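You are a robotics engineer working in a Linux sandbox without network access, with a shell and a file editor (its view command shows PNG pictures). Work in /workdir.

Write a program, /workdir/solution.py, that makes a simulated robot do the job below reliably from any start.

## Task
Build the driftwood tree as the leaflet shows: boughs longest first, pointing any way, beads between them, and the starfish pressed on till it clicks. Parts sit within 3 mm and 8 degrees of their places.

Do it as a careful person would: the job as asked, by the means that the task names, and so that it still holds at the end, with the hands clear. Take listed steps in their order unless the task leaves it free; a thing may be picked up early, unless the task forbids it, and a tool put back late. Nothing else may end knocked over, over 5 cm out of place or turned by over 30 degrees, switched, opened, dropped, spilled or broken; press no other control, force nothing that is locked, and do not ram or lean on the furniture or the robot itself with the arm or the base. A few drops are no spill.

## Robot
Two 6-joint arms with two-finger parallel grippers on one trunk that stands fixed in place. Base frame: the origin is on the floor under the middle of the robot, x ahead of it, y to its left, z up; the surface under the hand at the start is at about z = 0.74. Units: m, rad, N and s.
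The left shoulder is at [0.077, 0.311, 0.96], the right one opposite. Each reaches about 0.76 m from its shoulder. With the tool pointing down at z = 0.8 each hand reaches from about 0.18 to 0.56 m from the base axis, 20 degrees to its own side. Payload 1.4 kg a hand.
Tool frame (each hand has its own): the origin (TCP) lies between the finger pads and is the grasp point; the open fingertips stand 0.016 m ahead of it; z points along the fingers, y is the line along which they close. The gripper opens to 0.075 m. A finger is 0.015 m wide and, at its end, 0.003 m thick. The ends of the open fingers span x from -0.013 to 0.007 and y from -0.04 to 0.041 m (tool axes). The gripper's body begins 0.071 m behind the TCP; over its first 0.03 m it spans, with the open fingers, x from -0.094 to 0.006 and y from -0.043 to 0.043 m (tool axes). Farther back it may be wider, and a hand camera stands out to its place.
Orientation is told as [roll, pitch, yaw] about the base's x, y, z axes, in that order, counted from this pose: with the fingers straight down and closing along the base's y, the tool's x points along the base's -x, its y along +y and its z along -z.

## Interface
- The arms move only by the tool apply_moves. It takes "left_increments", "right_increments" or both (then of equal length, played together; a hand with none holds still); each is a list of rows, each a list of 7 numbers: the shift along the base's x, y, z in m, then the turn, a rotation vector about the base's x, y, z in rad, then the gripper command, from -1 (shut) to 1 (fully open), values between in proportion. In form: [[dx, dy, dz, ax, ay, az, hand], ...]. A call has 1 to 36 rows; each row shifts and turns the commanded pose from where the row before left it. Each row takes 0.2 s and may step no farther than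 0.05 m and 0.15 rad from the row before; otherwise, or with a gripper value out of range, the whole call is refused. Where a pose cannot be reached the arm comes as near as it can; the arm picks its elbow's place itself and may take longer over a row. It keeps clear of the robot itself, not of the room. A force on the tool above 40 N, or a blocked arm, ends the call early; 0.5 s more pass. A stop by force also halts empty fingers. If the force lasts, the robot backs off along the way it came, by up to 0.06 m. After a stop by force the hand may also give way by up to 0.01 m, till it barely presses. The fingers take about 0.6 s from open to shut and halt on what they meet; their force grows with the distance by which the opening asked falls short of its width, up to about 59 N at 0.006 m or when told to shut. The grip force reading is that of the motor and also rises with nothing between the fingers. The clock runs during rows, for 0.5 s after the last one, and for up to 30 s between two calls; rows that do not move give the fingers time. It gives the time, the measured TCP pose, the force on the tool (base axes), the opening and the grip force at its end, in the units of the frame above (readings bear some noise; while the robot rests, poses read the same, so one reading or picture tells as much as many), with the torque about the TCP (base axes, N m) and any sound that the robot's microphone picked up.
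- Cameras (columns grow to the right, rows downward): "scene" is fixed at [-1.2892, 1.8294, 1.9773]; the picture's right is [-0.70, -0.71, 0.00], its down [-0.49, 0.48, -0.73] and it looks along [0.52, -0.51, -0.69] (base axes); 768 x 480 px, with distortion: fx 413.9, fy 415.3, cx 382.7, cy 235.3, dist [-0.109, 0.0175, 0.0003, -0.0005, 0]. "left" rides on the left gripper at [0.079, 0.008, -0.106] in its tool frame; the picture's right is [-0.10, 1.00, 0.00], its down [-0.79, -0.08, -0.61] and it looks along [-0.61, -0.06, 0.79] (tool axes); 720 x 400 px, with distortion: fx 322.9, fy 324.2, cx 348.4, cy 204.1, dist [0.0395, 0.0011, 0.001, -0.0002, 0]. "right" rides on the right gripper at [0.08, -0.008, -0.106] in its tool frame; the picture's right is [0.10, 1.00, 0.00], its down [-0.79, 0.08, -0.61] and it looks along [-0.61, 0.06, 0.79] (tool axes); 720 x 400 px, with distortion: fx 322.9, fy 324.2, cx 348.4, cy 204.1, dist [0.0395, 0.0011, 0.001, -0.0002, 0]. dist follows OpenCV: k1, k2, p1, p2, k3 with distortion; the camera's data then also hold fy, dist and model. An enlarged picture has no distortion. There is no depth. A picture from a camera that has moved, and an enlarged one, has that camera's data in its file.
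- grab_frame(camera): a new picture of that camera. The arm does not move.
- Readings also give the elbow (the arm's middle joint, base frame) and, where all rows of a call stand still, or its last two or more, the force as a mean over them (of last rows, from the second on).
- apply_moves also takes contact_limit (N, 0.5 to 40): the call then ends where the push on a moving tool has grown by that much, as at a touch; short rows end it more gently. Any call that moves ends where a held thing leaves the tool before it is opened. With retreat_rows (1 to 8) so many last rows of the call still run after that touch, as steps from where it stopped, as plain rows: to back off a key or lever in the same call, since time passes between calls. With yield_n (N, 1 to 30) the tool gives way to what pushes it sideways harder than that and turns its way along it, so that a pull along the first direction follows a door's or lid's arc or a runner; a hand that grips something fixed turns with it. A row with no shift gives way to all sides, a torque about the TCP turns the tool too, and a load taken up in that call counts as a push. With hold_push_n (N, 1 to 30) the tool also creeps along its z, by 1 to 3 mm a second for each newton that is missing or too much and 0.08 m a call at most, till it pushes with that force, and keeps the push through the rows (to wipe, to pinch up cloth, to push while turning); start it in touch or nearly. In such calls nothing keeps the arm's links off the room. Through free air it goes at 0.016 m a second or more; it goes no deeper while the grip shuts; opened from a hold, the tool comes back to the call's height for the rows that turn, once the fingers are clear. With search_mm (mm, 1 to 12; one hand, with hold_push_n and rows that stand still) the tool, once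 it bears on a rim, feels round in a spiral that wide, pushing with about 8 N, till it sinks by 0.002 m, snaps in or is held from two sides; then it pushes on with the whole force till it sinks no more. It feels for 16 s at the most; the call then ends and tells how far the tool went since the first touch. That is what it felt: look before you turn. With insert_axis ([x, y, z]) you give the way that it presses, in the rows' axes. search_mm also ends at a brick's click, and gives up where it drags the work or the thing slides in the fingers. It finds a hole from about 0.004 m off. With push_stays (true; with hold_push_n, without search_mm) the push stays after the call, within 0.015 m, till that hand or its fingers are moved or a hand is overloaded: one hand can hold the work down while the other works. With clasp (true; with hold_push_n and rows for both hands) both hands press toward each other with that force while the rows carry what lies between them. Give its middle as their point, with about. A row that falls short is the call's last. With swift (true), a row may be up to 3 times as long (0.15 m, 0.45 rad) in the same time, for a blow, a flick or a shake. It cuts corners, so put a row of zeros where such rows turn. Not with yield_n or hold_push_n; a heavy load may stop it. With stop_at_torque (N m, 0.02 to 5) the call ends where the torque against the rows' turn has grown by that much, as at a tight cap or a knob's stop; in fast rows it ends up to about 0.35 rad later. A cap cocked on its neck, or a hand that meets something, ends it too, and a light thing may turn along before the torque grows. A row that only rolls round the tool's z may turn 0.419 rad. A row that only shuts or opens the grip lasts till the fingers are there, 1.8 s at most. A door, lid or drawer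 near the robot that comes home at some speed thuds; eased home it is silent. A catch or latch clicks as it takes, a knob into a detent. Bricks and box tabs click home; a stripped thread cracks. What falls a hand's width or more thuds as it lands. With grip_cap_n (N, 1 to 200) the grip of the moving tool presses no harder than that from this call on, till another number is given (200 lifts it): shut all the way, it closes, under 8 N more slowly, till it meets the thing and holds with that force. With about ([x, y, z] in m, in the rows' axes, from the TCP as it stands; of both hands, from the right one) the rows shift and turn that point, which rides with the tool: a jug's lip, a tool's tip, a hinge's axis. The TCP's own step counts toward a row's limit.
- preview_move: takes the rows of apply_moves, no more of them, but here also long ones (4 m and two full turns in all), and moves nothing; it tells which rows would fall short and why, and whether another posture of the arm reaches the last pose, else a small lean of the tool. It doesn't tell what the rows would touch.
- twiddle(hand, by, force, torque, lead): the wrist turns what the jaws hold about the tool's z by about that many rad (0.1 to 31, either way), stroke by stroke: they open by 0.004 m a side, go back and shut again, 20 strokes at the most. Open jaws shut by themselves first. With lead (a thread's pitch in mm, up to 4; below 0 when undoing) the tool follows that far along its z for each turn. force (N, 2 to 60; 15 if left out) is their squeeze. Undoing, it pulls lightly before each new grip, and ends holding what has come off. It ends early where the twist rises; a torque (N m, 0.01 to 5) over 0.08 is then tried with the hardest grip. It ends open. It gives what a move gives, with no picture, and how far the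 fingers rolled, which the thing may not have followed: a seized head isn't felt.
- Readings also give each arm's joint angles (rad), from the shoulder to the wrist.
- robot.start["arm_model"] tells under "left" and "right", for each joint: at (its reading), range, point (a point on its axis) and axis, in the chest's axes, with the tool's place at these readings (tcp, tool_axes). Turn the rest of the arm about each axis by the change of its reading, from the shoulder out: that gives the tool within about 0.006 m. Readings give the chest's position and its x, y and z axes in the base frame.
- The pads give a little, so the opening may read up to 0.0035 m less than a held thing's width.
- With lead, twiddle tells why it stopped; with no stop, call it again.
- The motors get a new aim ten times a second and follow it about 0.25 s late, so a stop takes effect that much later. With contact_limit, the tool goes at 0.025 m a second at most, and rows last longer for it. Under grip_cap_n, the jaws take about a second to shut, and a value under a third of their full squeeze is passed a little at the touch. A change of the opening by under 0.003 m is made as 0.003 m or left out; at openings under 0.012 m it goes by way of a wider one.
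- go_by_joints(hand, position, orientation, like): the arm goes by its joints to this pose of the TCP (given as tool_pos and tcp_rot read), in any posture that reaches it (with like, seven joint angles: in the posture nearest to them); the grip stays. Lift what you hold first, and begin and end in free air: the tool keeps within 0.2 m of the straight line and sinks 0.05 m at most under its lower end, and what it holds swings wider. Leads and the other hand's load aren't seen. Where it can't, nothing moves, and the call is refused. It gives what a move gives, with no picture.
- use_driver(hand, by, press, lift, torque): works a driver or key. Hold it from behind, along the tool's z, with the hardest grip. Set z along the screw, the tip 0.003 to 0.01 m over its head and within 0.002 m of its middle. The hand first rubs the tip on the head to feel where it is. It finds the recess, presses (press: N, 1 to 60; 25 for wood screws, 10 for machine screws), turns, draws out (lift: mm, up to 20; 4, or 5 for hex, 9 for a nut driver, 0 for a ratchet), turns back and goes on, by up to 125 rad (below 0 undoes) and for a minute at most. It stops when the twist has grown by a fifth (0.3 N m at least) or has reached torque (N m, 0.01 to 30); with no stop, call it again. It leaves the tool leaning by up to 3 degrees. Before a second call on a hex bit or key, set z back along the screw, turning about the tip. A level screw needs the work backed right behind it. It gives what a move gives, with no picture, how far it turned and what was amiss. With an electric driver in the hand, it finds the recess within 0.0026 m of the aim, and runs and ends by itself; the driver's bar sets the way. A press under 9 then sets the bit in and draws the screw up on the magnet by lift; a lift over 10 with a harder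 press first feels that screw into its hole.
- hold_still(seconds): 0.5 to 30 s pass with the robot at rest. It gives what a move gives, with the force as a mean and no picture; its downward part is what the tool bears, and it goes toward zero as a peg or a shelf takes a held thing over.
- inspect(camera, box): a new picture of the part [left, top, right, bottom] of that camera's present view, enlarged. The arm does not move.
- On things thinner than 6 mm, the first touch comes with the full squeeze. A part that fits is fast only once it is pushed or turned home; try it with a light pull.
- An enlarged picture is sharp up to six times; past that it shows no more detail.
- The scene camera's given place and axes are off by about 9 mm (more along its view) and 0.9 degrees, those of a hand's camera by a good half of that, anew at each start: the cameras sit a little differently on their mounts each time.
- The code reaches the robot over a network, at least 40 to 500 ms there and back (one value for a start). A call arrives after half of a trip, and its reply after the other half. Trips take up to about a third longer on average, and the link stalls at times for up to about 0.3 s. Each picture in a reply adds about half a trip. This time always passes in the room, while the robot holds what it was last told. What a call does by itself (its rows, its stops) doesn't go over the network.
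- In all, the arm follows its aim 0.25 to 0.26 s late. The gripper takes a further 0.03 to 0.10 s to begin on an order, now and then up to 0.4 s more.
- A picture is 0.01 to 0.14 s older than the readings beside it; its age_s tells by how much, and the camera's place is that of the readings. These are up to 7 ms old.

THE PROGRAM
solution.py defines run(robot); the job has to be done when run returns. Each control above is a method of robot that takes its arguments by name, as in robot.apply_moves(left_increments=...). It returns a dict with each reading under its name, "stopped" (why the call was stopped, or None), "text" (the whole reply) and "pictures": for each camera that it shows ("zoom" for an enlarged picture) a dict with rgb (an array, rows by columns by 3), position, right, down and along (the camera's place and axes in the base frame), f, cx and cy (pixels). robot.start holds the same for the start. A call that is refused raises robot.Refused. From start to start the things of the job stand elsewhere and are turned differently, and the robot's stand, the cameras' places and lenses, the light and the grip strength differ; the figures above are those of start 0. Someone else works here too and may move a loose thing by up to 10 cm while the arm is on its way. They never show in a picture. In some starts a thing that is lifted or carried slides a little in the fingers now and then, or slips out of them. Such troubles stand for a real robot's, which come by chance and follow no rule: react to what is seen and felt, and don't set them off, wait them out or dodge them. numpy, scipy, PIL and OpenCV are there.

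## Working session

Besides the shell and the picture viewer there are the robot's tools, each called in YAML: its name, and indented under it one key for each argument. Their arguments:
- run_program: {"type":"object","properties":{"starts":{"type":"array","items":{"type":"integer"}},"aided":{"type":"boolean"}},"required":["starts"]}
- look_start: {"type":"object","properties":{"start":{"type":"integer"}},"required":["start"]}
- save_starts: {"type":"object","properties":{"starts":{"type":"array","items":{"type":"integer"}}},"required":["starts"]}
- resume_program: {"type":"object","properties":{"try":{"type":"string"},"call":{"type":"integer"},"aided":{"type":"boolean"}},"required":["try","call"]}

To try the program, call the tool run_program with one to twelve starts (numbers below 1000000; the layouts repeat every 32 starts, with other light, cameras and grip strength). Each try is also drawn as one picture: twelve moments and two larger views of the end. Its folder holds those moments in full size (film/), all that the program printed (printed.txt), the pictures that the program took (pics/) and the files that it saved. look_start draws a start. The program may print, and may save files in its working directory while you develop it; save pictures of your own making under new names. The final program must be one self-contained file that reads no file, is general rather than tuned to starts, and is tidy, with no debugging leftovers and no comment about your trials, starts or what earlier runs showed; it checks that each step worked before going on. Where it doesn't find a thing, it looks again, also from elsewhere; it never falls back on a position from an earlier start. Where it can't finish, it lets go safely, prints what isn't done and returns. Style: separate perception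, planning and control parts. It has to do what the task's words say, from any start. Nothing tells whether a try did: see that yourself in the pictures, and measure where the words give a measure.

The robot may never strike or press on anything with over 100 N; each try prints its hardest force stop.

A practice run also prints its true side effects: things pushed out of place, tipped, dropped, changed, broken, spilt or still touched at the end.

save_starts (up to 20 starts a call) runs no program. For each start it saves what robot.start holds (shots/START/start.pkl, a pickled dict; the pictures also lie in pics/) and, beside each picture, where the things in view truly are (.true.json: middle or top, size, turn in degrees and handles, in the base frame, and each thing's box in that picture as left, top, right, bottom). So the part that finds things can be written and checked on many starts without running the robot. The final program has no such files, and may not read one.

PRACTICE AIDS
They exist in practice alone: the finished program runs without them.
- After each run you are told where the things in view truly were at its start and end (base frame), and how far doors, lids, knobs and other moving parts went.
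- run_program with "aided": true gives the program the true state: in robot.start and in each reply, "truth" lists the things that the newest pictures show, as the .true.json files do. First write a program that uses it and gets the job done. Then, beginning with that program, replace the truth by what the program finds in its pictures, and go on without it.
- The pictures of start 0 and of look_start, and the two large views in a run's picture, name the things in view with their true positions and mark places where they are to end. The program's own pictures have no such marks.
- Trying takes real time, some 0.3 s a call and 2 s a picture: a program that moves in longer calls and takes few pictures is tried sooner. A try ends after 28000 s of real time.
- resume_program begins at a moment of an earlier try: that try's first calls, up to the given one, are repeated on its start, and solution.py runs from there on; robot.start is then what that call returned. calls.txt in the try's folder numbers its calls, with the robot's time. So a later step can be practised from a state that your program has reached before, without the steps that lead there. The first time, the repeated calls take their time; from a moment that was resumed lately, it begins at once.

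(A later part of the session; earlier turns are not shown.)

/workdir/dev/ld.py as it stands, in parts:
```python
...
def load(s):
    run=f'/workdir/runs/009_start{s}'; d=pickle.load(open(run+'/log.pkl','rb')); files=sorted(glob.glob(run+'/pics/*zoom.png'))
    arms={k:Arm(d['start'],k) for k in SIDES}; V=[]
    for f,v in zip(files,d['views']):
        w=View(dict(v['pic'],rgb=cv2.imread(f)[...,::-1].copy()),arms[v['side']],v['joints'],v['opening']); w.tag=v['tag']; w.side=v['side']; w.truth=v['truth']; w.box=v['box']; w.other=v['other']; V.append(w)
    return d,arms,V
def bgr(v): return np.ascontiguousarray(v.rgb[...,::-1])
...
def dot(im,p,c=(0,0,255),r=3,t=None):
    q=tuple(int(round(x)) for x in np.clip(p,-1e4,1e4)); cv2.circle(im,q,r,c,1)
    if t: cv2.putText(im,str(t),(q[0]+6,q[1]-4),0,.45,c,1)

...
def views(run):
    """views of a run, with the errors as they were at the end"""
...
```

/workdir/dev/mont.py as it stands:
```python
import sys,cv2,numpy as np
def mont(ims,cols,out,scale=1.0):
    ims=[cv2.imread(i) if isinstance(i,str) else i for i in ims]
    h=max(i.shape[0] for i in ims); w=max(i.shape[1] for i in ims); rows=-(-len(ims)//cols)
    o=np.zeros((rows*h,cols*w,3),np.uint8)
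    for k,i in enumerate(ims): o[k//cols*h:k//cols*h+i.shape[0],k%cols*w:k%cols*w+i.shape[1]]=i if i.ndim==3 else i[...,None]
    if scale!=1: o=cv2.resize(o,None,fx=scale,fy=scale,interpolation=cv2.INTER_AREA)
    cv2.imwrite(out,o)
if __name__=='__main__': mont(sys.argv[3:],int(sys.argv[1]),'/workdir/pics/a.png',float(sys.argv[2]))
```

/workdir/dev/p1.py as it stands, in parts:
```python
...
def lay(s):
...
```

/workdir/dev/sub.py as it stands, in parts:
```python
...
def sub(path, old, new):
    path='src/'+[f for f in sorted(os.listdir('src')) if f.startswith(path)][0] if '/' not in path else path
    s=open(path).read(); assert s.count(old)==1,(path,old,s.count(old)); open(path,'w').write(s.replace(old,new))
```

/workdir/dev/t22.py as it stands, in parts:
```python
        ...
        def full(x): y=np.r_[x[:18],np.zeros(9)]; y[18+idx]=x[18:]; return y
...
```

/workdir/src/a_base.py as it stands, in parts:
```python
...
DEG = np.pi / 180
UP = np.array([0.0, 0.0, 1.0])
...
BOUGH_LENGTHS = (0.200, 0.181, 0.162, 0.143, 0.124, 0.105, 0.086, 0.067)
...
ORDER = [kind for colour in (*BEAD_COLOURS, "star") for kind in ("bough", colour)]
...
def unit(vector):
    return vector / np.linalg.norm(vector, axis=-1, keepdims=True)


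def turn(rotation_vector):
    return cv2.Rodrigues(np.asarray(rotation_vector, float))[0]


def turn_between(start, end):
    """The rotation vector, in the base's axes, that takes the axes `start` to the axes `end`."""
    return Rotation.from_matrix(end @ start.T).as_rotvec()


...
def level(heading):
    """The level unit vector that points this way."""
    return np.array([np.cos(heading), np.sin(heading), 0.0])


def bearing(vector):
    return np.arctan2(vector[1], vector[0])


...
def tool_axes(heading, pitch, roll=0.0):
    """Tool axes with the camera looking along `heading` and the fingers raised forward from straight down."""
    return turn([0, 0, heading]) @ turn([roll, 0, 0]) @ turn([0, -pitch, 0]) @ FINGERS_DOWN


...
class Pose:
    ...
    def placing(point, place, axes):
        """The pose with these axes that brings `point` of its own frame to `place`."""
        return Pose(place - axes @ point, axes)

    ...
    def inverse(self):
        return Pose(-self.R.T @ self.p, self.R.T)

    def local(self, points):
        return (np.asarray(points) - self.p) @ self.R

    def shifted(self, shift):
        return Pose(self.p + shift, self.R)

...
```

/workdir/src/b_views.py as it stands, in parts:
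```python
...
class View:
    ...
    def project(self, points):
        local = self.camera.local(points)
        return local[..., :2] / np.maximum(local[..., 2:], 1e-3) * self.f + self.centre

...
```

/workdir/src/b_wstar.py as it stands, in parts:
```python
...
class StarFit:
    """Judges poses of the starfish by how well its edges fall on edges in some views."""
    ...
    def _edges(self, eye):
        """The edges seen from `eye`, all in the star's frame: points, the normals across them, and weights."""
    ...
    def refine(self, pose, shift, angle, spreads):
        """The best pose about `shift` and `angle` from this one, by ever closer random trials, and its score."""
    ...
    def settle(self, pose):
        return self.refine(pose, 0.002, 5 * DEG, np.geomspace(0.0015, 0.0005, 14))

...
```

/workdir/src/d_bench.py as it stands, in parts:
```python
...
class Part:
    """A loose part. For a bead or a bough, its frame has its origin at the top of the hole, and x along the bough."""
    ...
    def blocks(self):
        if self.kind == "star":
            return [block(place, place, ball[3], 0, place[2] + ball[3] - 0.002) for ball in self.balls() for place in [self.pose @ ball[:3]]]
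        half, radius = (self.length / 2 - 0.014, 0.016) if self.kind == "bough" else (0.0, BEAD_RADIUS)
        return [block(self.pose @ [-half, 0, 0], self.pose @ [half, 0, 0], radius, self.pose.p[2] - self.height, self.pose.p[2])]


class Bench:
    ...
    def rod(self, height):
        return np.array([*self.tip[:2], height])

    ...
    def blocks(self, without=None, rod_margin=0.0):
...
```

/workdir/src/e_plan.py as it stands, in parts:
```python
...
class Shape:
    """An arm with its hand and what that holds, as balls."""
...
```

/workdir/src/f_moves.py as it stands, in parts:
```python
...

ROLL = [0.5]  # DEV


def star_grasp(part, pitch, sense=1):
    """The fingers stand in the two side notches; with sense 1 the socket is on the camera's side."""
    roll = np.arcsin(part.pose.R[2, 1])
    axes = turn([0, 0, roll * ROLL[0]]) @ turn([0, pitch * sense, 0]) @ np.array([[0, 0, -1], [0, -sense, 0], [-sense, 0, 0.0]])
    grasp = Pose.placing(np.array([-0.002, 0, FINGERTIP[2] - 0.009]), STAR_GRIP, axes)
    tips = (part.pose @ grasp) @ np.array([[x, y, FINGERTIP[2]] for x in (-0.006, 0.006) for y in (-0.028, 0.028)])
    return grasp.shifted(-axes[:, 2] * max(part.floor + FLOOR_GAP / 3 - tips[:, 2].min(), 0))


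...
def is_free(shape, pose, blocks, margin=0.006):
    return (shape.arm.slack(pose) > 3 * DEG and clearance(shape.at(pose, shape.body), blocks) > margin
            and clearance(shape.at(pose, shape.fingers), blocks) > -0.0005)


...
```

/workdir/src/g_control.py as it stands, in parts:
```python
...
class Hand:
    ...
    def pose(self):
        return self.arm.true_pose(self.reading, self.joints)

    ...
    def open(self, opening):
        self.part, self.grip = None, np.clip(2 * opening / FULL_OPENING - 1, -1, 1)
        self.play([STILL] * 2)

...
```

```bash
cd /workdir; cat src/b_views.py; cat src/c_calib.py
```

```text
# ======================================================================================
# Perception: pictures, and what is found in them
# ======================================================================================

def blurred(image, sigma):
    return cv2.GaussianBlur(image, (0, 0), sigma)


def peak_offset(values):
    """Where the parabola through three neighbouring values peaks, counted from the middle one."""
    before, middle, after = values
    return float(np.clip((after - before) / max(2 * (2 * middle - before - after), 1e-9), -0.5, 0.5))


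def finger_outline(opening, sense):
    """The corners of one finger in the tool's frame."""
    end, root = FINGERTIP[2], FINGERTIP[2] - FINGER_LENGTH
    points = np.array([[x, y, end] for x in (0.005, -0.006) for y in (0.0, 0.003)]
                      + [[x, y, root] for x in (0.008, -0.078) for y in (0.0, 0.031)])
    return (points + [0, opening / 2, 0]) * [1, sense, 1]


class View:
    """An undistorted picture of a hand's camera, with the best estimate of where it was taken from."""

    def __init__(self, picture, arm, joints, opening):
        self.rgb = np.asarray(picture["rgb"])
        self.f, self.centre = picture["f"], np.array([picture["cx"], picture["cy"]])
        self.arm, self.joints, self.opening = arm, joints, opening
        self.reading = picture_pose(picture) @ arm.told_mount.inverse()
        self.update()

    def update(self):
        self.tool = self.arm.true_pose(self.reading, self.joints)
        self.camera = self.tool @ self.arm.mount

    def project(self, points):
        local = self.camera.local(points)
        return local[..., :2] / np.maximum(local[..., 2:], 1e-3) * self.f + self.centre

    def rays(self, pixels):
        flat = (np.asarray(pixels, float) - self.centre) / self.f
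        return unit(np.concatenate([flat, np.ones_like(flat[..., :1])], -1)) @ self.camera.R.T

    def on_plane(self, pixels, point, normal=UP):
        rays = self.rays(pixels)
        return self.camera.p + rays * ((point - self.camera.p) @ normal / (rays @ normal))[..., None]

    def grain(self, point, normal=UP):
        """The length of a pixel, the long way, on a surface through `point`."""
        sight = point - self.camera.p
        return (sight @ sight) / max(abs(sight @ normal), 1e-6) / self.f

    def tones(self):
        """The logarithms of the colours, whose differences do not depend on the exposure."""
        return np.log(self.rgb.astype(np.float32) + 8)

    def covered(self, solids):
        """Which pixels these convex solids, each given by its corners, take up."""
        mask = np.zeros(self.rgb.shape[:2], np.uint8)
        for solid in solids:
            outline = cv2.convexHull(np.clip(self.project(solid), -3e4, 3e4).round().astype(np.int32))
            cv2.fillConvexPoly(mask, outline, 1)
        return mask > 0

    def own_hand(self):
        body = corners(np.array([-0.043, 0, -0.09]), [0.052, 0.075, 0.021])
        return [self.tool @ solid for solid in (finger_outline(self.opening, 1), finger_outline(self.opening, -1), body)]


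class Sheet:
    """A view redrawn to scale on a rectangle in space, whose rows follow one another along `down`."""

    def __init__(self, view, centre, down, right, half, step, hidden=None):
        self.centre, self.down, self.right, self.step = centre, down, right, step
        self.middle = np.round(np.array(half) / step).astype(int)
        self.u, self.v = (np.arange(-count, count + 1) * step for count in self.middle)
        self.points = centre + self.u[:, None, None] * down + self.v[None, :, None] * right
        pixels = view.project(self.points).astype(np.float32)
        tones, excess = view.tones(), step * view.f / np.linalg.norm(centre - view.camera.p)
        self.tones = cv2.remap(blurred(tones, 0.4 * excess) if excess > 1.5 else tones, pixels, None,
                               cv2.INTER_LINEAR, borderMode=cv2.BORDER_REPLICATE)
        clear = ~view.covered(view.own_hand() if hidden is None else hidden)
        self.seen = cv2.remap(clear.astype(np.uint8), pixels, None, cv2.INTER_NEAREST) > 0

    @staticmethod
    def flat(view, centre, half, step, heading=0.0, hidden=None):
        return Sheet(view, centre, level(heading), level(heading + np.pi / 2), half, step, hidden)

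    def place(self, row, column):
        return self.centre + ((row - self.middle[0]) * self.down + (column - self.middle[1]) * self.right) * self.step

    def well_seen(self, margin):
        """Where all within `margin` is in plain sight."""
        return cv2.distanceTransform(np.pad(self.seen, 1).astype(np.uint8), cv2.DIST_L2, 3)[1:-1, 1:-1] * self.step > margin

    def peaks(self, response, threshold, spacing):
        """The local maxima of a response, as (row, column) between the pixels."""
        highest = ndimage.maximum_filter(response, int(spacing / self.step) | 1)
        found = np.argwhere(((response == highest) & (response > threshold))[1:-1, 1:-1]) + 1
        return [(i + peak_offset(response[i - 1:i + 2, j]), j + peak_offset(response[i, j - 1:j + 2])) for i, j in found]


def find_fingertips(views):
    """The pixels of the two open fingertips in whole pictures taken before different backgrounds."""
    tones = [blurred(view.tones(), 0.5) for view in views]
    warmth = [1.4 * image[..., 0] - image[..., 2] - 0.4 * np.median(image[:len(image) // 3, :, 0]) for image in tones]
    backdrop = np.max(warmth, 0).astype(np.float32)
    view, zoom, tips = views[0], 4, []
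    for sense in (-1, 1):
        expected = view.project(view.tool @ (FINGERTIP + [0, sense * view.opening / 2, 0])).round().astype(int)
        left, top = expected - [45, 65]
        window = cv2.resize(backdrop[top:top + 150, left:left + 90], None, fx=zoom, fy=zoom, interpolation=cv2.INTER_CUBIC)
        dark = window < (np.percentile(window[-10 * zoom:], 30) + np.median(window[:50 * zoom])) / 2
        labels = cv2.connectedComponents(dark.astype(np.uint8))[1]
        rooted = labels[-1][labels[-1] > 0]
        if not len(rooted):
            raise Setback("a fingertip is not to be seen")
        rows, columns = np.nonzero(labels == np.bincount(rooted).argmax())
        end = rows < rows.min() + 2 * zoom
        tips.append((np.array([columns[end].mean(), rows.min() - 0.5]) + 0.5) / zoom - 0.5 + [left, top])
    return np.array(tips)


def find_stone(views):
    """The middle of the stand's stone: a grey patch with warm-coloured table all round it."""
    step, scores = 0.004, []
    radius = np.hypot(*np.mgrid[-25:26, -25:26]) * step
    for view in views:
        sheet = Sheet.flat(view, np.array([0.45, 0.0, STONE_Z - 0.01]), (0.32, 0.55), step)
        seen = sheet.seen.astype(np.float32)
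        warmth = (sheet.tones[..., 0] - sheet.tones[..., 2]) * seen
        means, shares = [], []
        for area in (radius < 0.055, (radius > 0.082) & (radius < 0.1)):
            kernel = (area / area.sum()).astype(np.float32)
            shares.append(cv2.filter2D(seen, -1, kernel, borderType=cv2.BORDER_CONSTANT))
            means.append(cv2.filter2D(warmth, -1, kernel, borderType=cv2.BORDER_CONSTANT) / np.maximum(shares[-1], 1e-3))
        scores.append(np.where(np.minimum(*shares) > 0.55, means[1] - means[0], 0.0))
    scores = np.array(scores)
    score = blurred(scores.sum(0) / (np.count_nonzero(scores, axis=0) + 1), 2)
    best = np.unravel_index(score.argmax(), score.shape)
    return sheet.place(*best) if score[best] > 0.12 else None


@dataclass(eq=False)
class Mark:
    """The hole of a bead or of a bough, as one view shows it."""
    view: View
    pixel: np.ndarray
    kind: str

    def place(self, floor=BOARD_Z):
        return self.view.on_plane(self.pixel, UP * (floor + height_of(self.kind)))


def height_of(kind):
    return {"bough": BOUGH_HEIGHT, "rod": ROD_TOP - BOARD_Z}.get(kind, BEAD_HEIGHT)


def hole_response(sheet):
    """How much darker each spot is than the darkest point of a hole's rim round it."""
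    value = blurred(sheet.tones.max(2), 0.0013 / sheet.step)
    rim = [np.round(level(angle)[:2] * 0.0065 / sheet.step).astype(int) for angle in np.arange(12) * 30 * DEG]
    response = np.min([np.roll(value, shift, (0, 1)) for shift in rim], 0) - value
    return np.where(sheet.well_seen(0.008), response, 0)


def hole_middle(sheet, row, column):
    """The middle of the dark spot at this pixel."""
    reach = int(0.0075 / sheet.step)
    i, j = int(round(row)), int(round(column))
    value = sheet.tones[i - reach:i + reach + 1, j - reach:j + reach + 1].max(2)
    offsets = np.mgrid[-reach:reach + 1, -reach:reach + 1]
    radius = np.hypot(*offsets) * sheet.step
    rim, pit = np.percentile(value[radius > 0.0055], 30), np.percentile(value[radius < 0.003], 70)
    weight = np.clip((rim - value) / max(rim - pit, 0.05) * 2 - 0.5, 0, 1) * (radius < 0.006) + 1e-9
    return sheet.place(*(np.array([i, j]) + (offsets * weight).sum((1, 2)) / weight.sum()))


def kind_at(view, place):
    """What lies round this hole: a bead of some colour, a bough, or nothing known."""
    sheet = Sheet.flat(view, place, (0.032, 0.032), 0.001)
    radius = np.hypot(*np.meshgrid(sheet.u, sheet.v))
    red, green, blue = own = np.median(sheet.tones[(radius > 0.0055) & (radius < 0.009)], 0)
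    if red - green < -0.22:
        return "green" if green - blue > 0.15 else "teal"
    far, near = sheet.seen & (radius > 0.024), sheet.well_seen(0.002) & (radius > 0.008) & (radius < 0.024)
    if far.sum() < 600 or near.sum() < 900:
        return None
    ground = np.median(sheet.tones[far], 0)
    along, across = np.gradient(blurred(sheet.tones.mean(2), 1.0))
    edges = (along + 1j * across)[near]
    straightness = abs(np.sum(edges ** 2)) / np.sum(abs(edges) ** 2)
    if red - blue > ground[0] - ground[2]:
        return None
    if straightness > 0.55:
        return "bough" if own.mean() < ground.mean() + 0.3 else None
    return "white" if own.mean() > ground.mean() - 0.1 and red - blue < 0.18 else None


def find_marks(view, centre=WORK_MIDDLE, half=WORK_HALF):
    sheet = Sheet.flat(view, np.array([*centre[:2], BOARD_Z + BOUGH_HEIGHT]), half, 0.001)
    marks = []
    for row, column in sheet.peaks(hole_response(sheet), 0.17, 0.02):
        place = hole_middle(sheet, row, column)
        steep = unit(view.camera.p - place)[2] > np.sin(22 * DEG)
        kind = kind_at(view, place) if steep and view.grain(place) < 0.0028 else None
        if kind:
            marks.append(Mark(view, view.project(place), kind))
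    return marks


class RodSight:
    """The rod's two edges as one view shows them between two heights, sought within `reach` of `guess`."""

    STEP = 0.0002

    def __init__(self, view, guess, low, high, reach, hidden=None):
        self.view, self.high = view, high
        self.sight = unit((guess - view.camera.p) * [1, 1, 0])
        self.right = np.cross(self.sight, UP)
        self.top = np.array([guess[0], guess[1], high])
        sheet = Sheet(view, self.top - UP * (high - low) / 2, -UP, self.right, ((high - low) / 2, reach + 0.008), self.STEP, hidden)
        edges, seen = self._edges(sheet, 0.001)[::5], sheet.well_seen(0.0006)[::5]
        drops = (sheet.u[::5] - sheet.u[0]) / self.STEP
        leans = np.arange(-4, 5) * 0.3 * DEG
        scores = []
        for lean in leans:
            columns = np.clip(np.arange(len(sheet.v)) + np.round(lean * drops).astype(int)[:, None], 0, len(sheet.v) - 1)
            weights = np.take_along_axis(seen, columns, 1)
            profile = (np.take_along_axis(edges, columns, 1) * weights).sum(0) / (weights.sum(0) + 4)
            scores.append(self._paired(profile) * (1 - 0.1 * (lean / leans[-1]) ** 2))
        scores = np.where(abs(sheet.v) <= reach, scores, 0)
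        row, column = np.unravel_index(scores.argmax(), scores.shape)
        self.offsets, self.scores = sheet.v, scores.max(0)
        self.score, self.lean = scores[row, column], leans[row]
        self.offset = sheet.v[column] + self.STEP * (peak_offset(scores[row, column - 1:column + 2]) if self.score > 0 else 0)

    @staticmethod
    def _edges(sheet, smoothing):
        slope = np.gradient(cv2.GaussianBlur(sheet.tones, (0, 0), sigmaX=0.8, sigmaY=smoothing / sheet.step), axis=1)
        colour = slope[..., 0] - slope[..., 2]
        strength = np.hypot(slope.mean(2), 1.5 * colour)
        return strength / (strength + 0.04)

    def _paired(self, edges):
        """How strong the weaker of two edges a rod's width apart is, less what lies outside them."""
        inner, outer = round(ROD_RADIUS / self.STEP), round((ROD_RADIUS + 0.0014) / self.STEP)
        sides = [np.roll(edges, sense * inner, -1) - 0.6 * np.roll(edges, sense * outer, -1) for sense in (1, -1)]
        return 0.6 * np.minimum(*sides) + 0.2 * sum(sides)

    @property
    def found(self):
        return self.score > 0.2

    def point(self, height):
        """Where the rod's axis seems to be at this height."""
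        return self.top + self.right * (self.offset + self.lean * (self.high - height)) + UP * (height - self.high)

    def foot(self, low):
        """The height down to which the rod is bare, sought above `low`."""
        half = (self.high - low) / 2
        sheet = Sheet(self.view, self.point(low + half), unit(self.right * self.lean - UP), self.right, (half, 0.006), self.STEP)
        paired = self._paired(self._edges(sheet, 0.0006))[:, sheet.middle[1] - 1:sheet.middle[1] + 2].max(1)
        return self.high - self.STEP * np.cumsum(paired - 0.4 * self.score).argmax()


def bough_heading(views, hole):
    """Roughly the way that a bough's edges and grain run near its hole."""
    total = 0j
    for view in views:
        sheet = Sheet.flat(view, hole, (0.035, 0.035), 0.001)
        along, across = np.gradient(blurred(sheet.tones.mean(2), 1.2))
        radius = np.hypot(*np.meshgrid(sheet.u, sheet.v))
        total += np.sum((along + 1j * across)[sheet.well_seen(0.003) & (radius > 0.007) & (radius < 0.03)] ** 2)
    return wrap(np.angle(total) / 2 + np.pi / 2, np.pi)


def bough_reaches(view, hole, heading, others):
    """How far a bough reaches from its hole, for each end in sight. It is streaked, and greyer than the ground."""
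    sheet = Sheet.flat(view, hole, (0.125, 0.03), 0.001, heading)
    seen = sheet.well_seen(0.0015)
    for other in others:
        seen &= np.linalg.norm((sheet.points - other)[..., :2], axis=2) > BEAD_RADIUS + 0.004
    band = abs(sheet.v) < 0.019
    usable = seen[:, band].mean(1) > 0.85
    middle = usable & (abs(sheet.u) < 0.028) & (abs(sheet.u) > 0.006)
    if middle.sum() < 15:
        return []
    slope = np.gradient(cv2.GaussianBlur(sheet.tones.mean(2), (0, 0), sigmaX=0.8, sigmaY=1.5), axis=1)
    slope = np.where(seen, slope, 0)[:, band]
    streaks = np.minimum(np.maximum(slope, 0).sum(1), np.maximum(-slope, 0).sum(1))
    warmth = cv2.blur(sheet.tones[..., 0] - sheet.tones[..., 2], (9, 3))
    grey = np.minimum(warmth[:, :10].max(1), warmth[:, -10:].max(1)) - warmth[:, abs(sheet.v) < 0.01].min(1)
    grey_share = np.clip((np.median(grey[middle]) - 0.06) * 5, 0, 0.5)
    profile = ((1 - grey_share) * np.clip(streaks / np.median(streaks[middle]), 0, 1)
               + grey_share * np.clip(grey / max(np.median(grey[middle]), 0.05), 0, 1))
    evidence, eye, reaches = np.where(usable, profile - 0.48, -0.01), view.camera.p - hole, []
    for sense in (1, -1):
        outward = slice(sheet.middle[0], None, sense)
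        end = int(np.cumsum(evidence[outward]).argmax())
        if 25 < end < 118 and usable[outward][end - 4:end + 7].all():
            reach, toward = end * sheet.step, sense * eye @ level(heading)
            reaches.append(reach + 0.0015 - max(toward - reach, 0) * 0.6 * BOUGH_HEIGHT / eye[2])
    return reaches


# ======================================================================================
# Perception: the arms' errors, from seeing the same things from many sides
# ======================================================================================

def crossing(marks, height=None):
    """The point nearest to the marks' lines of sight; at this height if one is given."""
    normal, right = np.zeros((3, 3)), np.zeros(3)
    for mark in marks:
        ray, eye = mark.view.rays(mark.pixel), mark.view.camera.p
        across = (np.eye(3) - np.outer(ray, ray)) * (ray[2] / (eye[2] - BOARD_Z)) ** 2
        normal, right = normal + across, right + across @ eye
    if height is None:
        return np.linalg.solve(normal, right)
    return np.append(np.linalg.solve(normal[:2, :2], right[:2] - normal[:2, 2] * height), height)


def group_marks(marks_by_view, tolerance, shift_limit):
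    """Sorts the marks of all views by part. The marks of one view may all be off by the same shift."""
    groups, places = [], []
    for marks in marks_by_view:
        seen = [mark.place() for mark in marks]
        pairs = {}
        if marks and groups:
            gaps = np.array(seen)[:, None] - np.array([np.mean(group, 0) for group in places])[None]
            gaps[np.array([[mark.kind != group[0].kind for group in groups] for mark in marks])] = 1.0
            shifts = [np.zeros(3)] + [gap for gap in gaps.reshape(-1, 3) if np.linalg.norm(gap) < shift_limit]
            misfits = [np.linalg.norm(gaps - shift, axis=2) for shift in shifts]
            best = int(np.argmin([np.minimum(misfit.min(1), tolerance).sum() + 0.1 * np.linalg.norm(shift)
                                  for misfit, shift in zip(misfits, shifts)]))
            pairs = {i: row.argmin() for i, row in enumerate(misfits[best]) if row.min() < tolerance}
            seen = [place - shifts[best] for place in seen]
        for i, mark in enumerate(marks):
            if i not in pairs:
                pairs[i] = len(groups)
                groups.append([])
                places.append([])
            groups[pairs[i]].append(mark)
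            places[pairs[i]].append(seen[i])
    return groups


class Calibration:
    """Estimates both arms' errors from the holes, the rod and the fingertips that their cameras have shown."""

    def __init__(self, arms):
        self.arms = arms
        self.fingertips = {}  # by side: a view, and the two tips' pixels in it
        self.marks = {}  # by view
        self.groups = []
        self.rod_tips = []

    def add(self, view):
        if view is not None:
            self.marks[view] = find_marks(view)

    def _misfits(self, arms, holes):
        """In millimetres, or in what is about as likely as one."""
        misfits = [0.5 * arm.errors / arm.ERROR_SPREAD for arm in arms]
        for arm in arms:
            view, pixels = self.fingertips[arm.side]
            tips = FINGERTIP + np.outer([-1, 1], [0, FULL_OPENING / 2 + FINGERTIP_HALF_THICKNESS, 0])
            misfits.append((view.project(view.tool @ tips) - pixels).ravel())
        for marks in holes:
            place = crossing(marks, BOARD_Z + height_of(marks[0].kind))
            misfits += [(mark.view.project(place) - mark.pixel) * 300 / mark.view.f for mark in marks]
        return np.concatenate(misfits)

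    def _solve(self, arms, holes):
        views = {mark.view for marks in holes for mark in marks} | {self.fingertips[arm.side][0] for arm in arms}

        def misfits(errors):
            for arm, own in zip(arms, errors.reshape(len(arms), -1)):
                if np.any(arm.errors != own):
                    arm.errors = own.copy()
                    for view in views:
                        if view.arm is arm:
                            view.update()
            return self._misfits(arms, holes)

        fit = optimize.least_squares(misfits, np.concatenate([arm.errors for arm in arms]), loss="soft_l1", f_scale=0.7,
                                     x_scale=np.tile(Arm.ERROR_SPREAD, len(arms)), ftol=1e-3, max_nfev=12)
        left_over = misfits(fit.x)
        for view in self.marks:
            view.update()
        return np.median(abs(left_over))

    def fit_mount(self, arm, views):
        self.fingertips[arm.side] = views[0], find_fingertips(views)
        self._solve([arm], [])
        for view in views:
            view.update()

    def fit(self, arms, stages):
        """Each stage groups the marks anew, with its tolerance and shift limit. Gives the typical misfit."""
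        by_view = sorted((marks for view, marks in self.marks.items() if view.arm in arms), key=len, reverse=True)
        for tolerance, shift_limit in stages:
            self.groups = [marks for marks in group_marks(by_view, tolerance, shift_limit) if len(marks) > 1]
            tips = [mark for mark in self.rod_tips if mark.view.arm in arms]
            misfit = self._solve(arms, self.groups + [tips] * (len(tips) > 1))
        return misfit
```

```bash
cd /workdir; cat > dev/t27.py <<'E'
exec(open('/workdir/dev/ld.py').read())
import re
def draw(v,pose,c=(0,0,255)):
    im=bgr(v).copy(); f=StarFit([v]); pts=f._edges(pose.local(v.camera.p))[0]
    for p in v.project(pose@pts): dot(im,p,c,1)
    return im
V=views('028_start0'); ims=[]
held=[l for l in open('/workdir/runs/028_start0/log.txt') if '] held' in l]
for v,l in zip([v for v in V if v.who[0]=='dev_run'],held):
    a=[np.array(x.split(),float) for x in re.findall(r'\[([^\]]*)\]',l)[1:]]
    z=unit(a[1]); x=unit(a[2]-z*(z@a[2])); h=Pose(a[0],np.column_stack([x,np.cross(z,x),z]))
    f=StarFit([v]); p,sc=f.settle(f.refine(v.tool@h,.003,10*DEG,np.geomspace(.0025,.001,10))[0])
    g=v.tool.inverse()@p
    print('%.4f'%v.opening,'%.2f'%sc,'assumed',(h.p*1e3).round(),'d',((g.p-h.p)*1e3).round(1),'rot(tool)',(turn_between(h.R,g.R)/DEG).round(),'z',g.R[:,2].round(2),'x',g.R[:,0].round(2))
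    ims.append(draw(v,p))
mont(ims,4,'/workdir/pics/a.png',.55)
E
python3 dev/t27.py
```

```text
0.0380 0.53 assumed [10.  0.  9.] d [-3.7 -5.   3.2] rot(tool) [-24.   6.  -8.] z [ 0.98 -0.17 -0.08] x [-0.13 -0.33 -0.94]
0.0384 0.56 assumed [ 8. -0. 11.] d [-3.4 -0.3 -1.5] rot(tool) [15.  9.  0.] z [ 0.99  0.02 -0.16] x [-0.16  0.26 -0.95]
0.0396 0.53 assumed [-14.   0.  11.] d [ 1.6  1.1 -2.2] rot(tool) [-12.  -1.  -0.] z [-1.   -0.   -0.03] x [ 0.03 -0.21 -0.98]
0.0400 0.56 assumed [-14.  -0.  10.] d [ 0.4 -0.1 -2.5] rot(tool) [-4.  1.  3.] z [-1.   -0.05  0.01] x [ 0.   -0.25 -0.97]
0.0400 0.52 assumed [-13.   0.  11.] d [-0.6  0.5 -2.6] rot(tool) [-5.  1.  2.] z [-1.   -0.03  0.01] x [-0.   -0.18 -0.98]
0.0382 0.55 assumed [-9.  0. 17.] d [ 1.3  1.5 -2.9] rot(tool) [-1.  1. -0.] z [-0.91  0.02  0.42] x [-0.42 -0.04 -0.91]
0.0251 0.38 assumed [-13.   0.  10.] d [ 6.  -5.7  0.8] rot(tool) [  7. -37.  17.] z [-0.84 -0.25 -0.49] x [ 0.51 -0.01 -0.86]
0.0384 0.50 assumed [-9.  0. 15.] d [-0.4  5.1 -1.4] rot(tool) [-23.   1.   2.] z [-0.91  0.13  0.39] x [-0.4  -0.46 -0.79]
0.0384 0.55 assumed [-12.   0.  14.] d [ 1.   2.3 -1.5] rot(tool) [-0.  1. -3.] z [-1.    0.06  0.02] x [-0.02 -0.01 -1.  ]
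0.0416 0.53 assumed [-14.  -0.   6.] d [-1.   2.  -0.8] rot(tool) [-14.   2.  -5.] z [-0.97  0.03 -0.25] x [ 0.24 -0.18 -0.95]
0.0403 0.54 assumed [-14.   0.   9.] d [-0.6  0.5 -1.1] rot(tool) [-9. -1.  2.] z [-1.   -0.04 -0.02] x [ 0.02 -0.24 -0.97]
0.0382 0.51 assumed [-8.  0. 18.] d [ 1.3 -0.7  5.7] rot(tool) [ 2. 11.  1.] z [-0.81 -0.03  0.58] x [-0.59  0.02 -0.81]
```

View /workdir/pics/a.png

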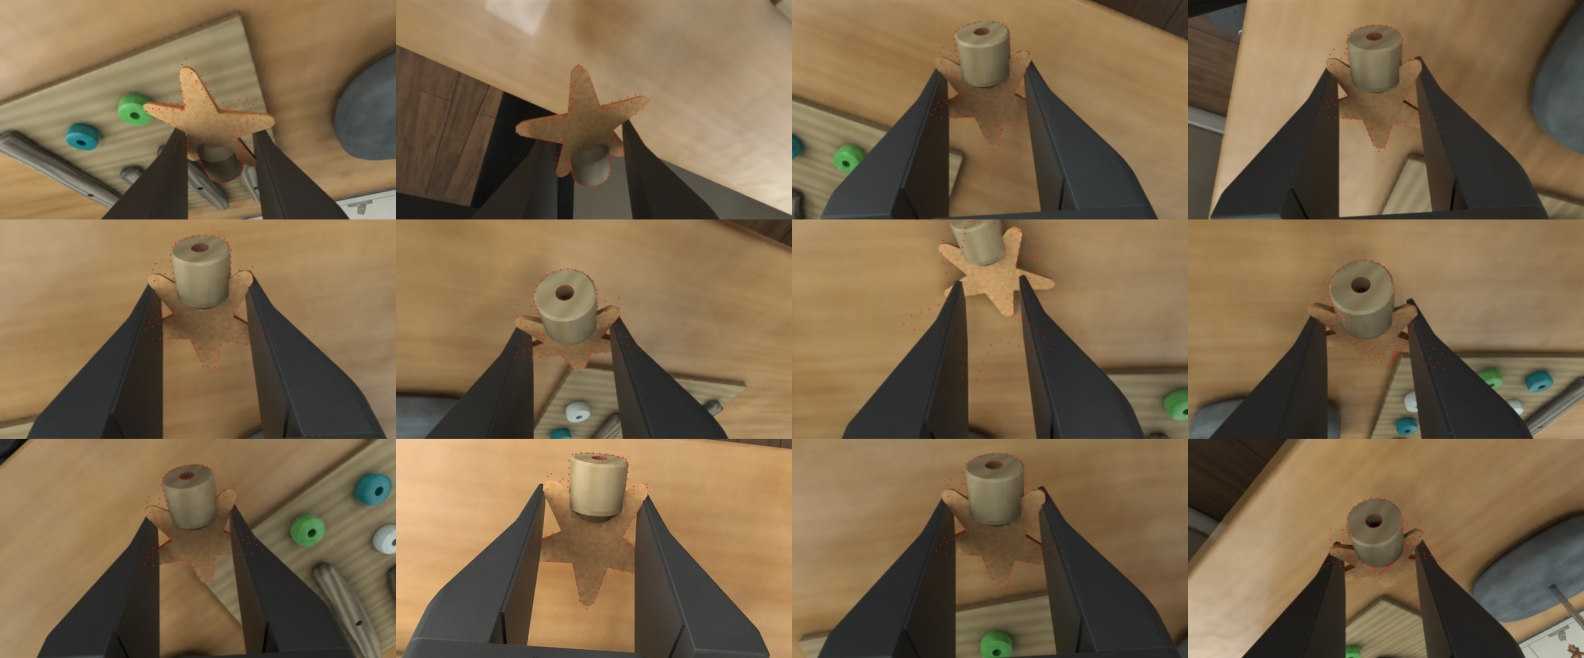

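```bash
cd /workdir; grep -v " pic " runs/027_start0/log.txt | cut -c1-260 | tail -62; cat dev/e11.py dev/e15.py dev/sub.py dev/p1.py
```

```text
[150]    truth stone [0.508, 0.145, 0.862] -90.0 0
[150] held [-0.0093  0.001   0.0149] z[-1.     0.004  0.001] x[-0. -0. -1.]
[151]  mv l 14 dev_run/run d [  0.   -0.2 -30.1] p [0.4867, 0.1487, 1.0152] F [-1.0, 0.2, 0.9] w 0.0345 56.7
[152]    tcp [-13.6   4.5  15.3] rot [-0.3 -1.   0.2]
[152]    truth starf [0.511, 0.144, 1.009] 68.0 4
[152]    truth stone [0.508, 0.145, 0.862] -90.0 0
[153]  mv l 2 open/dev_run/run/<module> d [0. 0. 0.] p [0.4864, 0.1484, 1.013] F [-1.3, 0.4, 0.1] w 0.0536 0.0
[154]    tcp [-13.9   4.3  13.1] rot [-0.3 -0.8  0.2]
[154]    truth starf [0.508, 0.144, 1.005] 72.0 0
[154]    truth stone [0.508, 0.145, 0.862] -90.0 0
[155]  mv l 9 dev_run/run d [-23.6   8.3   0.1] p [0.4633, 0.1566, 1.0058] F [-0.3, 0.2, -0.7] w 0.0536 0.0
[156]  mv l 2 open/dev_run/run/<module> d [0. 0. 0.] p [0.4626, 0.1568, 1.0073] F [0.1, 0.2, -1.3] w 0.0255 0.0
[157]  mv l 25 dev_run/run/<module> d [ 52.4 -17.6  45.2] p [0.5139, 0.1394, 1.0541] F [-1.4, -0.1, 0.6] w 0.0255 0.0
[158]  mv l 3 arrive/dev_run d [ 1.1 -0.1 -0. ] p [0.5152, 0.1392, 1.0528] F [-0.5, -0.2, -0.3] w 0.0255 0.0
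[159]    tcp [14.4 -5.  52.6] rot [ 0.1 -0.1  0.2]
[159]    truth starf [0.508, 0.144, 1.005] 72.0 0
[159]    truth stone [0.508, 0.145, 0.862] -90.0 0
[160]  mv l 8 dev_run/run d [ -0.3  -0.  -16.4] p [0.5159, 0.1389, 1.0415] F [-0.7, 0.0, 0.7] w 0.0255 0.2
[161]    tcp [15.2 -5.3 41.4] rot [-0.  -0.6  0.1]
[161]    truth starf [0.508, 0.144, 1.005] 72.0 0
[161]    truth stone [0.508, 0.145, 0.862] -90.0 0
[162]  mv l 6 bear_down/dev_run/run/<module> d [ -4.4   1.6 -31.2] p [0.5162, 0.1391, 1.0401] F [-0.6, 0.0, 2.8] w 0.0255 0.1
[162] push 3
[163]    tcp [15.6 -5.1 40. ] rot [-0.1 -0.5 -0.3]
[163]    truth starf [0.508, 0.145, 1.005] 71.0 0
[163]    truth stone [0.508, 0.145, 0.862] -90.0 0
[164]  mv l 6 bear_down/dev_run/run/<module> d [ -7.3   2.3 -30.6] p [0.5157, 0.1385, 1.038] F [-0.1, 0.6, 6.1] w 0.0255 0.2
[164] push 6
[165]    tcp [15.  -5.6 37.9] rot [ 0.4 -0.4  0. ]
[165]    truth starf [0.508, 0.145, 1.005] 72.0 1
[165]    truth stone [0.508, 0.145, 0.862] -90.0 0
[166]  mv l 5 bear_down/dev_run/run/<module> d [ -5.9   2.6 -19.9] p [0.5159, 0.1405, 1.0365] F [-0.5, -0.2, 7.8] w 0.0258 0.3
[166] push 8
[167]    tcp [15.3 -3.7 36.4] rot [ 0.3 -0.5  0.5]
[167]    truth starf [0.508, 0.146, 1.005] 72.0 3
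[167]    truth stone [0.508, 0.145, 0.862] -90.0 0
[168]  mv l 5 bear_down/dev_run/run/<module> d [ -7.1   0.9 -19.4] p [0.5156, 0.1399, 1.0342] F [-0.6, 0.8, 9.4] w 0.0258 0.1
[168] push 10
[169]    tcp [14.9 -4.3 34.2] rot [ 0.2 -0.2  0.1]
[169]    truth starf [0.508, 0.146, 1.005] 72.0 3
[169]    truth stone [0.508, 0.145, 0.862] -90.0 0
[170]  mv l 5 dev_run/run/<module>/_run_code d [-50.1  17.8 -87.5] p [0.5164, 0.1402, 1.0404] F [-2.2, 0.3, 2.0] w 0.0255 0.0 heard: snap stopped in row 5 (left hand): the arm was blocked (hand on something outside); the commanded pose is now the measured one
[170] clock: 386.0
left_tool_pos: [0.5164, 0.1402, 1.0404]
left_tcp_rot: [2.766, -1.454, -3.103]
left_contact_force: [-2.2, 0.3, 2.0]
left_mean force: [-0.75, 0.34, 19.08]
left_torque: [0.07, 0.04, 0.07]
left_gripper_width: 0.0255
left_gripper_force: 0.0
left_joint angles: [0.342, 0.108, 0.0, 2.412, -1.058, 1.574, -0.044]
left_elbow: [0.106, 0.2838, 1.222]
right_tool_pos: [0.4951, 0.002, 0.9613]
right_t
[171]    tcp [16.3 -4.2 40.3] rot [-0.4 -2.7  0.1]
[171]    truth starf [0.508, 0.144, 1.003] 71.0 0
[171]    truth stone [0.508, 0.145, 0.862] -90.0 0
[172]  mv l 10 dev_run/run d [ 0.2  0.1 30.3] p [0.5137, 0.1406, 1.0468] F [0.2, 0.4, 0.5] w 0.0255 0.0
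[173]    tcp [12.2 -3.4 46.7] rot [1.3 2.2 0.1]
[173]    truth starf [0.508, 0.144, 1.003] 71.0 0
[173]    truth stone [0.508, 0.145, 0.862] -90.0 0
[173] cpu 1.0736652230000001

def dev_run(robot):
    b=Builder(robot); b.scout.survey(); b.bench.sort_boughs(); inventory(b); save(b)
    try:
        for i in range(15): b.add_part()
    finally: save(b)

def dev_run(robot):
    b=load(robot,'/workdir/runs/023_start0/state_66.pkl'); fake_tree(b); bench=b.bench
    for k in range(3):
        part,plan=b.choose(); L('plan',pose_s(part.pose),part.floor,plan.arm.side,plan.on_rod,pose_s(plan.grasp),pose_s(plan.goal)); st()
        hand=b.crew.hand_of(plan.arm); b.take(hand,part,plan.grasp); L('held',pose_s(hand.pose@hand.held),hand.opening); hand.look(); st()
        if plan.on_rod: break
        b.lay_down(hand,plan.goal)
    meeting=Pose.placing(hand.mouth,bench.tip,(plan.goal@hand.held.inverse()).R)
    b.crew.go(hand,meeting.shifted(UP*3*HOVER)); hand.arrive(meeting.shifted(UP*1.5*HOVER),np.array([0.002,0.002,0.004]),2)
    L('held',pose_s(hand.pose@hand.held),(hand.joints/DEG).round()); hand.look(); st()
    meeting=b.line_up(hand,meeting.R); st(); save(b)
    w=hand.other
    def peek(): w.look(corners(bench.tip+UP*.02,[.05]*3)); L('   mouth',((hand.pose@hand.mouth-bench.tip)*1e3).round(1),'rot',(turn_between(meeting.R,hand.pose.R)/DEG).round(1)); st()
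    for z in (0.004,0.01,0.016,0.02):
        hand.move(meeting.shifted(-UP*z),pace=GENTLE/2); peek()
    anchor=hand.reading; f=0
    for g in (3,6,9,12,15,18,21,24,27,30):
        ok=hand.bear_down(anchor,f,g); f=g; txt=hand.reply['text']; L('push',g); peek()
        if not ok or 'click' in txt: break
    hand.bear_down(anchor,f,0); peek()
    hand.open(0.056); peek(); hand.move(hand.pose.shifted(-level(facing(hand.pose))*.05)); w.look(corners(bench.tip+UP*.02,[.05]*3)); st()
import os; os.chdir('/workdir')
def sub(path, old, new):
    path='src/'+[f for f in sorted(os.listdir('src')) if f.startswith(path)][0] if '/' not in path else path
    s=open(path).read(); assert s.count(old)==1,(path,old,s.count(old)); open(path,'w').write(s.replace(old,new))
exec(open('/workdir/dev/ld.py').read())
import time
LAY=pickle.load(open('/workdir/dev/lay.pkl','rb'))
def lay(s):
    st=pickle.load(open(f'/workdir/shots/{s}/start.pkl','rb')); arms=[Arm(st,k) for k in SIDES]; P=[]
    for t in LAY[s]:
        c=np.array(t['centre']); k=t['name']
        if 'star' in k:
            hd=(t['yaw']-90)*DEG; fl=.748 if c[2]>.7535 else .74; p=lying_star(c+[0,0,.003],hd,(t['tilt']-90)*DEG); P.append(Part('star',Pose(p.p,p.R@turn([0,0,(10 if t['tilt']>100 else 17)*DEG])),fl))
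        elif 'bough' in k: P.append(Part('bough',Pose(c+[0,0,.007],turn([0,0,t['yaw']*DEG])),length=t['size'][0]))
        else: P.append(Part(k.split()[0],Pose(c+[0,0,.006],np.eye(3))))
    B=sorted([p for p in P if p.kind=='bough'],key=lambda p:-p.length); m=(B[-1].pose.p+B[-2].pose.p)/2
    b=Bench(); b.tip=np.array([m[0]-.093,m[1],ROD_TOP]); b.parts=P
    return arms,b,B
if __name__=='__main__':
  for s in eval(sys.argv[1]):
    arms,b,B=lay(s); o=[]; t0=time.time()
    for i in range(16):
        C=[B[i//2]] if i%2==0 else [p for p in b.parts if p.kind==(BEAD_COLOURS+('star',))[i//2]]
        for part in sorted(C,key=lambda p:-p.pose.p[1]):
            pl=plan_mounting(arms,part,b,b.blocks(part))
            if pl: break
        if not pl:
            t1=time.time(); pl=plan_relay(arms,part,b,b.blocks(part))
            if pl:
                o.append('(%s %s %.0f %.0fs)'%(pl.arm.side[0],(pl.goal.p-b.tip)[:2].round(2),bearing(pl.goal.R[:,2 if part.kind=='star' else 0])/DEG,time.time()-t1)); part.pose=pl.goal; part.floor=TABLE_Z; pl=plan_mounting(arms,part,b,b.blocks(part))
        b.parts.remove(part)
        if pl:
            th=np.arccos(-(pl.goal@pl.grasp).R[2,2])/DEG
            o.append('%s%.0f'%(pl.arm.side[0].upper(),th)); part.pose=pl.goal
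        else: o.append('--'); part.pose=Pose(b.rod(b.seat+part.height),np.eye(3))
        b.tree.append(part)
    print(s,b.tip[:2].round(2),*o[12:],'--' in o,'%.0fs'%(time.time()-t0))
```

```bash
cd /workdir; cat > dev/t28.py <<'E'
exec(open('/workdir/dev/p1.py').read().split("if __name__")[0])
for s in range(20):
    arms,b,B=lay(s); b.parts=[]
    for k in range(15):
        p=Part(ORDER[k],None,length=BOUGH_LENGTHS[k//2] if k%2==0 else .03); p.pose=Pose(b.rod(b.seat+p.height),turn(UP*(-.4+.8*(k%3==0)))); b.tree.append(p)
    o=[]
    for arm in arms:
        for pitch in (90,80,70):
            ok=''
            for sw in (-36,-24,-12,0,12,24,36):
                hd=bearing(b.tip-arm.shoulder)+sw*DEG
                on=Pose.placing(np.array([.006,0,-.015]),b.tip+UP*.034,tool_axes(hd,pitch*DEG))
                ok+='#' if all(is_free(Shape(arm,.026),q,b.blocks()) for q in (on,on.shifted(UP*.02),on.shifted(UP*.012-level(hd)*.06))) else '.'
            o.append(ok)
        o.append('|')
    print(s,b.tip[:2].round(2),*o)
print(arms[0].limits)
E
python3 dev/t28.py
```

```text
0 [0.49 0.14] ####### ####### ####### | ####### ####### ####### |
1 [0.45 0.06] ####### ####### ####### | ####### ####### ####### |
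2 [ 0.51 -0.  ] ####### ####### ####### | ####### ####### ####### |
3 [0.44 0.14] ####### ####### ####### | ####### ####### ####### |
4 [0.46 0.08] ####### ####### ####### | ####### ####### ####### |
5 [0.5  0.03] ####### ####### ####### | ####### ####### ####### |
6 [0.48 0.14] ####### ####### ####### | ####### ####### ####### |
7 [0.47 0.04] ####### ####### ####### | ####### ####### ####### |
8 [0.43 0.05] ####### ####### ####### | ####### ####### ####### |
9 [0.43 0.19] ####### ####### ####### | ####### ####### ####### |
10 [0.5  0.14] ####### ####### ####### | ####### ####### ####### |
11 [0.39 0.19] ####### ####### ####### | ####### ####### ####### |
12 [0.48 0.09] ####### ####### ####### | ####### ####### ####### |
13 [0.44 0.04] ####### ####### ####### | ####### ####### ####### |
14 [0.4  0.21] ####### ####### ####### | ####### ####### ####### |
15 [0.45 0.09] ####### ####### ####### | ####### ####### ####### |
16 [0.5  0.14] ####### ####### ####### | ####### ####### ####### |
17 [0.49 0.04] ####### ####### ####### | ####### ####### ####### |
18 [0.5  0.06] ####### ####### ####### | ####### ####### ####### |
19 [0.48 0.09] ####### ####### ####### | ####### ####### ####### |
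[[-2.5831  3.0194]
 [-1.5359  2.0595]
 [ 0.0349  3.0543]
 [-1.5359  1.5359]
 [ 0.0349  3.1067]
 [-2.0595  2.0595]]
```

```bash
cd /workdir; ls runs/022_start2 runs/022_start2/film | head -30; cat > dev/moved.py <<'E'
import pickle,glob,sys,numpy as np
exec(open('/workdir/dev/ld.py').read())
for f in sorted(glob.glob('/workdir/runs/%s*/log.pkl'%(sys.argv[1] if len(sys.argv)>1 else ''))):
    try: d=pickle.load(open(f,'rb'))
    except Exception as e: continue
    last={}; o=[]
    for i,v in enumerate(d.get('views',[])):
        T=v.get('truth') or []
        names=[t['name'] for t in T]
        for t in T:
            k=(t['name'],tuple(np.round(t['size'],3))) ; c=np.array(t['centre'])
            if c[2]>.765 and 'stand' not in t['name']: continue
            L_=last.setdefault(k,[])
            if not any(np.linalg.norm(c-p)<.008 for p in L_):
                L_.append(c)
                lim={'teal':3,'gree':2,'whit':2}.get(t['name'][:4],1)
                if len(L_)>lim: o.append('%s@%d/%s'%(t['name'][:12],i,v.get('call')))
    print(f.split('/')[3],len(d.get('views',[])),*o[:4])
E
python3 dev/moved.py 2>&1 | tail -50
```

```text
runs/022_start2:
calls.txt
film
film.png
log.pkl
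log.txt
pics
printed.txt
solution.py
state_1056.pkl
state_54.pkl

runs/022_start2/film:
00_0s.png
01_55s.png
02_129s.png
03_269s.png
04_433s.png
05_678s.png
06_933s.png
07_1153s.png
08_1418s.png
09_1941s.png
10_2393s.png
11_2907s.png
Traceback (most recent call last):
  File "/workdir/dev/moved.py", line 7, in <module>
    for i,v in enumerate(d.get('views',[])):
                         ^^^^^
AttributeError: 'list' object has no attribute 'get'
```

```bash
cd /workdir; sed -i "s/    last={}; o=\[\]/    if not isinstance(d,dict): continue\n    last={}; o=[]/" dev/moved.py; python3 dev/moved.py 2>&1 | tail -50; tail -5 runs/022_start2/printed.txt; tail -3 runs/022_start2/calls.txt | cut -c1-200
```

```text
009_start0 24
009_start11 24
009_start14 24
009_start16 24
009_start17 24
009_start19 24
009_start2 24
009_start3 24
009_start4 24
009_start5 24
009_start6 24
009_start9 24
010_start0 26
011_start11 26
011_start14 26
011_start16 26
011_start17 26
011_start2 26
011_start3 26
011_start5 26
011_start6 26
011_start9 26
012_start0 26
013_start0 0
014_start0 8
015_start0 42 stone tree s@18/115
016_start0 4 driftwood bo@2/71
017_start0 8 driftwood bo@1/57
018_start0 81
019_start0 254 driftwood bo@72/326 driftwood bo@241/843
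020_start0 12
021_start0 25
022_start0 637 green glass @97/362 green glass @140/470 driftwood bo@150/526
022_start2 343 white glass @140/541
022_start9 246
023_start0 32
023_start4 32 green glass @14/30
024_start0 6
025_start0 33 starfish top@6/92 starfish top@12/121
026_start0 5
027_start0 12
028_start0 86 starfish top@6/92 starfish top@12/116 starfish top@18/140 starfish top@30/186
                        ~~~~~~~~~~^^
  File "solution.py", line 1729, in add_part
    raise Setback(f"part {count + 1}, the {ORDER[count]}, could not be put on")
sol.Setback: part 12, the white, could not be put on

1054 2903.2 s inspect
1055 2906.4 s apply_moves
1056 2906.6 s inspect
```

```bash
cd /workdir; python3 - <<'E'
exec(open('/workdir/dev/sub.py').read())
sub('f_','''ROLL = [0.5]  # DEV


''','')
sub('f_','''    roll = np.arcsin(part.pose.R[2, 1])
    axes = turn([0, 0, roll * ROLL[0]]) @ turn([0, pitch * sense, 0])''','''    axes = turn([0, pitch * sense, 0])''')
E
(python3 dev/p1.py "range(0,10)" > /tmp/a.txt &  python3 dev/p1.py "range(10,20)" > /tmp/b.txt; wait); cat /tmp/a.txt /tmp/b.txt
```

```text
0 [0.49 0.14] L37 L37 L37 (r [-0.16 -0.07] -30 0s) L90 False 5s
1 [0.45 0.06] R32 L37 L37 R98 False 7s
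2 [ 0.51 -0.  ] R32 L37 L37 (r [-0.16 -0.14] 0 0s) R90 False 6s
3 [0.44 0.14] L37 L37 L37 (r [-0.16 -0.07] 0 0s) L90 False 6s
4 [0.46 0.08] R37 L37 L37 R90 False 6s
5 [0.5  0.03] R37 L37 L37 R90 False 5s
6 [0.48 0.14] L37 L37 L37 L90 False 5s
7 [0.47 0.04] R37 L37 L37 R98 False 6s
8 [0.43 0.05] R37 L37 L37 R90 False 7s
9 [0.43 0.19] L37 L37 L37 L90 False 6s
10 [0.5  0.14] L37 L37 L37 L37 R90 False 5s
11 [0.39 0.19] L37 L37 L37 -- True 8s
12 [0.48 0.09] R41 L37 L37 L98 False 5s
13 [0.44 0.04] R37 L37 L37 L90 False 7s
14 [0.4  0.21] L32 L37 L37 R90 False 8s
15 [0.45 0.09] L37 L37 L37 R98 False 6s
16 [0.5  0.14] L37 L41 L37 -- L90 True 5s
17 [0.49 0.04] R37 L37 L37 R90 False 6s
18 [0.5  0.06] R41 L37 L37 R90 False 5s
19 [0.48 0.09] R41 L37 L37 -- True 5s
```

```bash
cd /workdir; cat > dev/t29.py <<'E'
exec(open('/workdir/dev/p1.py').read().split("if __name__")[0])
ims=[]
for s in range(20):
    arms,b,B=lay(s); im=np.full((330,560,3),255,np.uint8)
    def P(p): return (int(280-p[1]*420),int(330-(p[0]-.05)*420))
    cv2.circle(im,P(b.tip),int(.074*420),(150,150,150),1)
    for a in arms: cv2.circle(im,P(a.shoulder),4,(0,0,0),-1); cv2.circle(im,P(a.shoulder),int(.6*420),(220,220,220),1)
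    for p in b.parts:
        if p.kind=='bough': cv2.line(im,P(p.pose@[-p.length/2+.01,0,0]),P(p.pose@[p.length/2-.01,0,0]),(90,90,90),9)
        elif p.kind=='star':
            cv2.circle(im,P(p.pose.p),14,(0,140,255),1); cv2.line(im,P(p.pose.p),P(p.pose@[0,0,-.037]),(0,0,255),6)
        else: cv2.circle(im,P(p.pose.p),5,{'teal':(160,130,0),'green':(0,200,0),'white':(200,200,200)}[p.kind],-1)
    st=[p for p in b.parts if p.kind=='star'][0]
    cv2.putText(im,'%d %s %.0f'%(s,st.pose.p[:2].round(2),bearing(st.pose.R[:,2])/DEG),(5,25),0,.8,(0,0,0),2); ims.append(im[:300,20:540])
mont(ims,4,'/workdir/pics/a.png',.75)
E
python3 dev/t29.py
```

```text
(no output)
```

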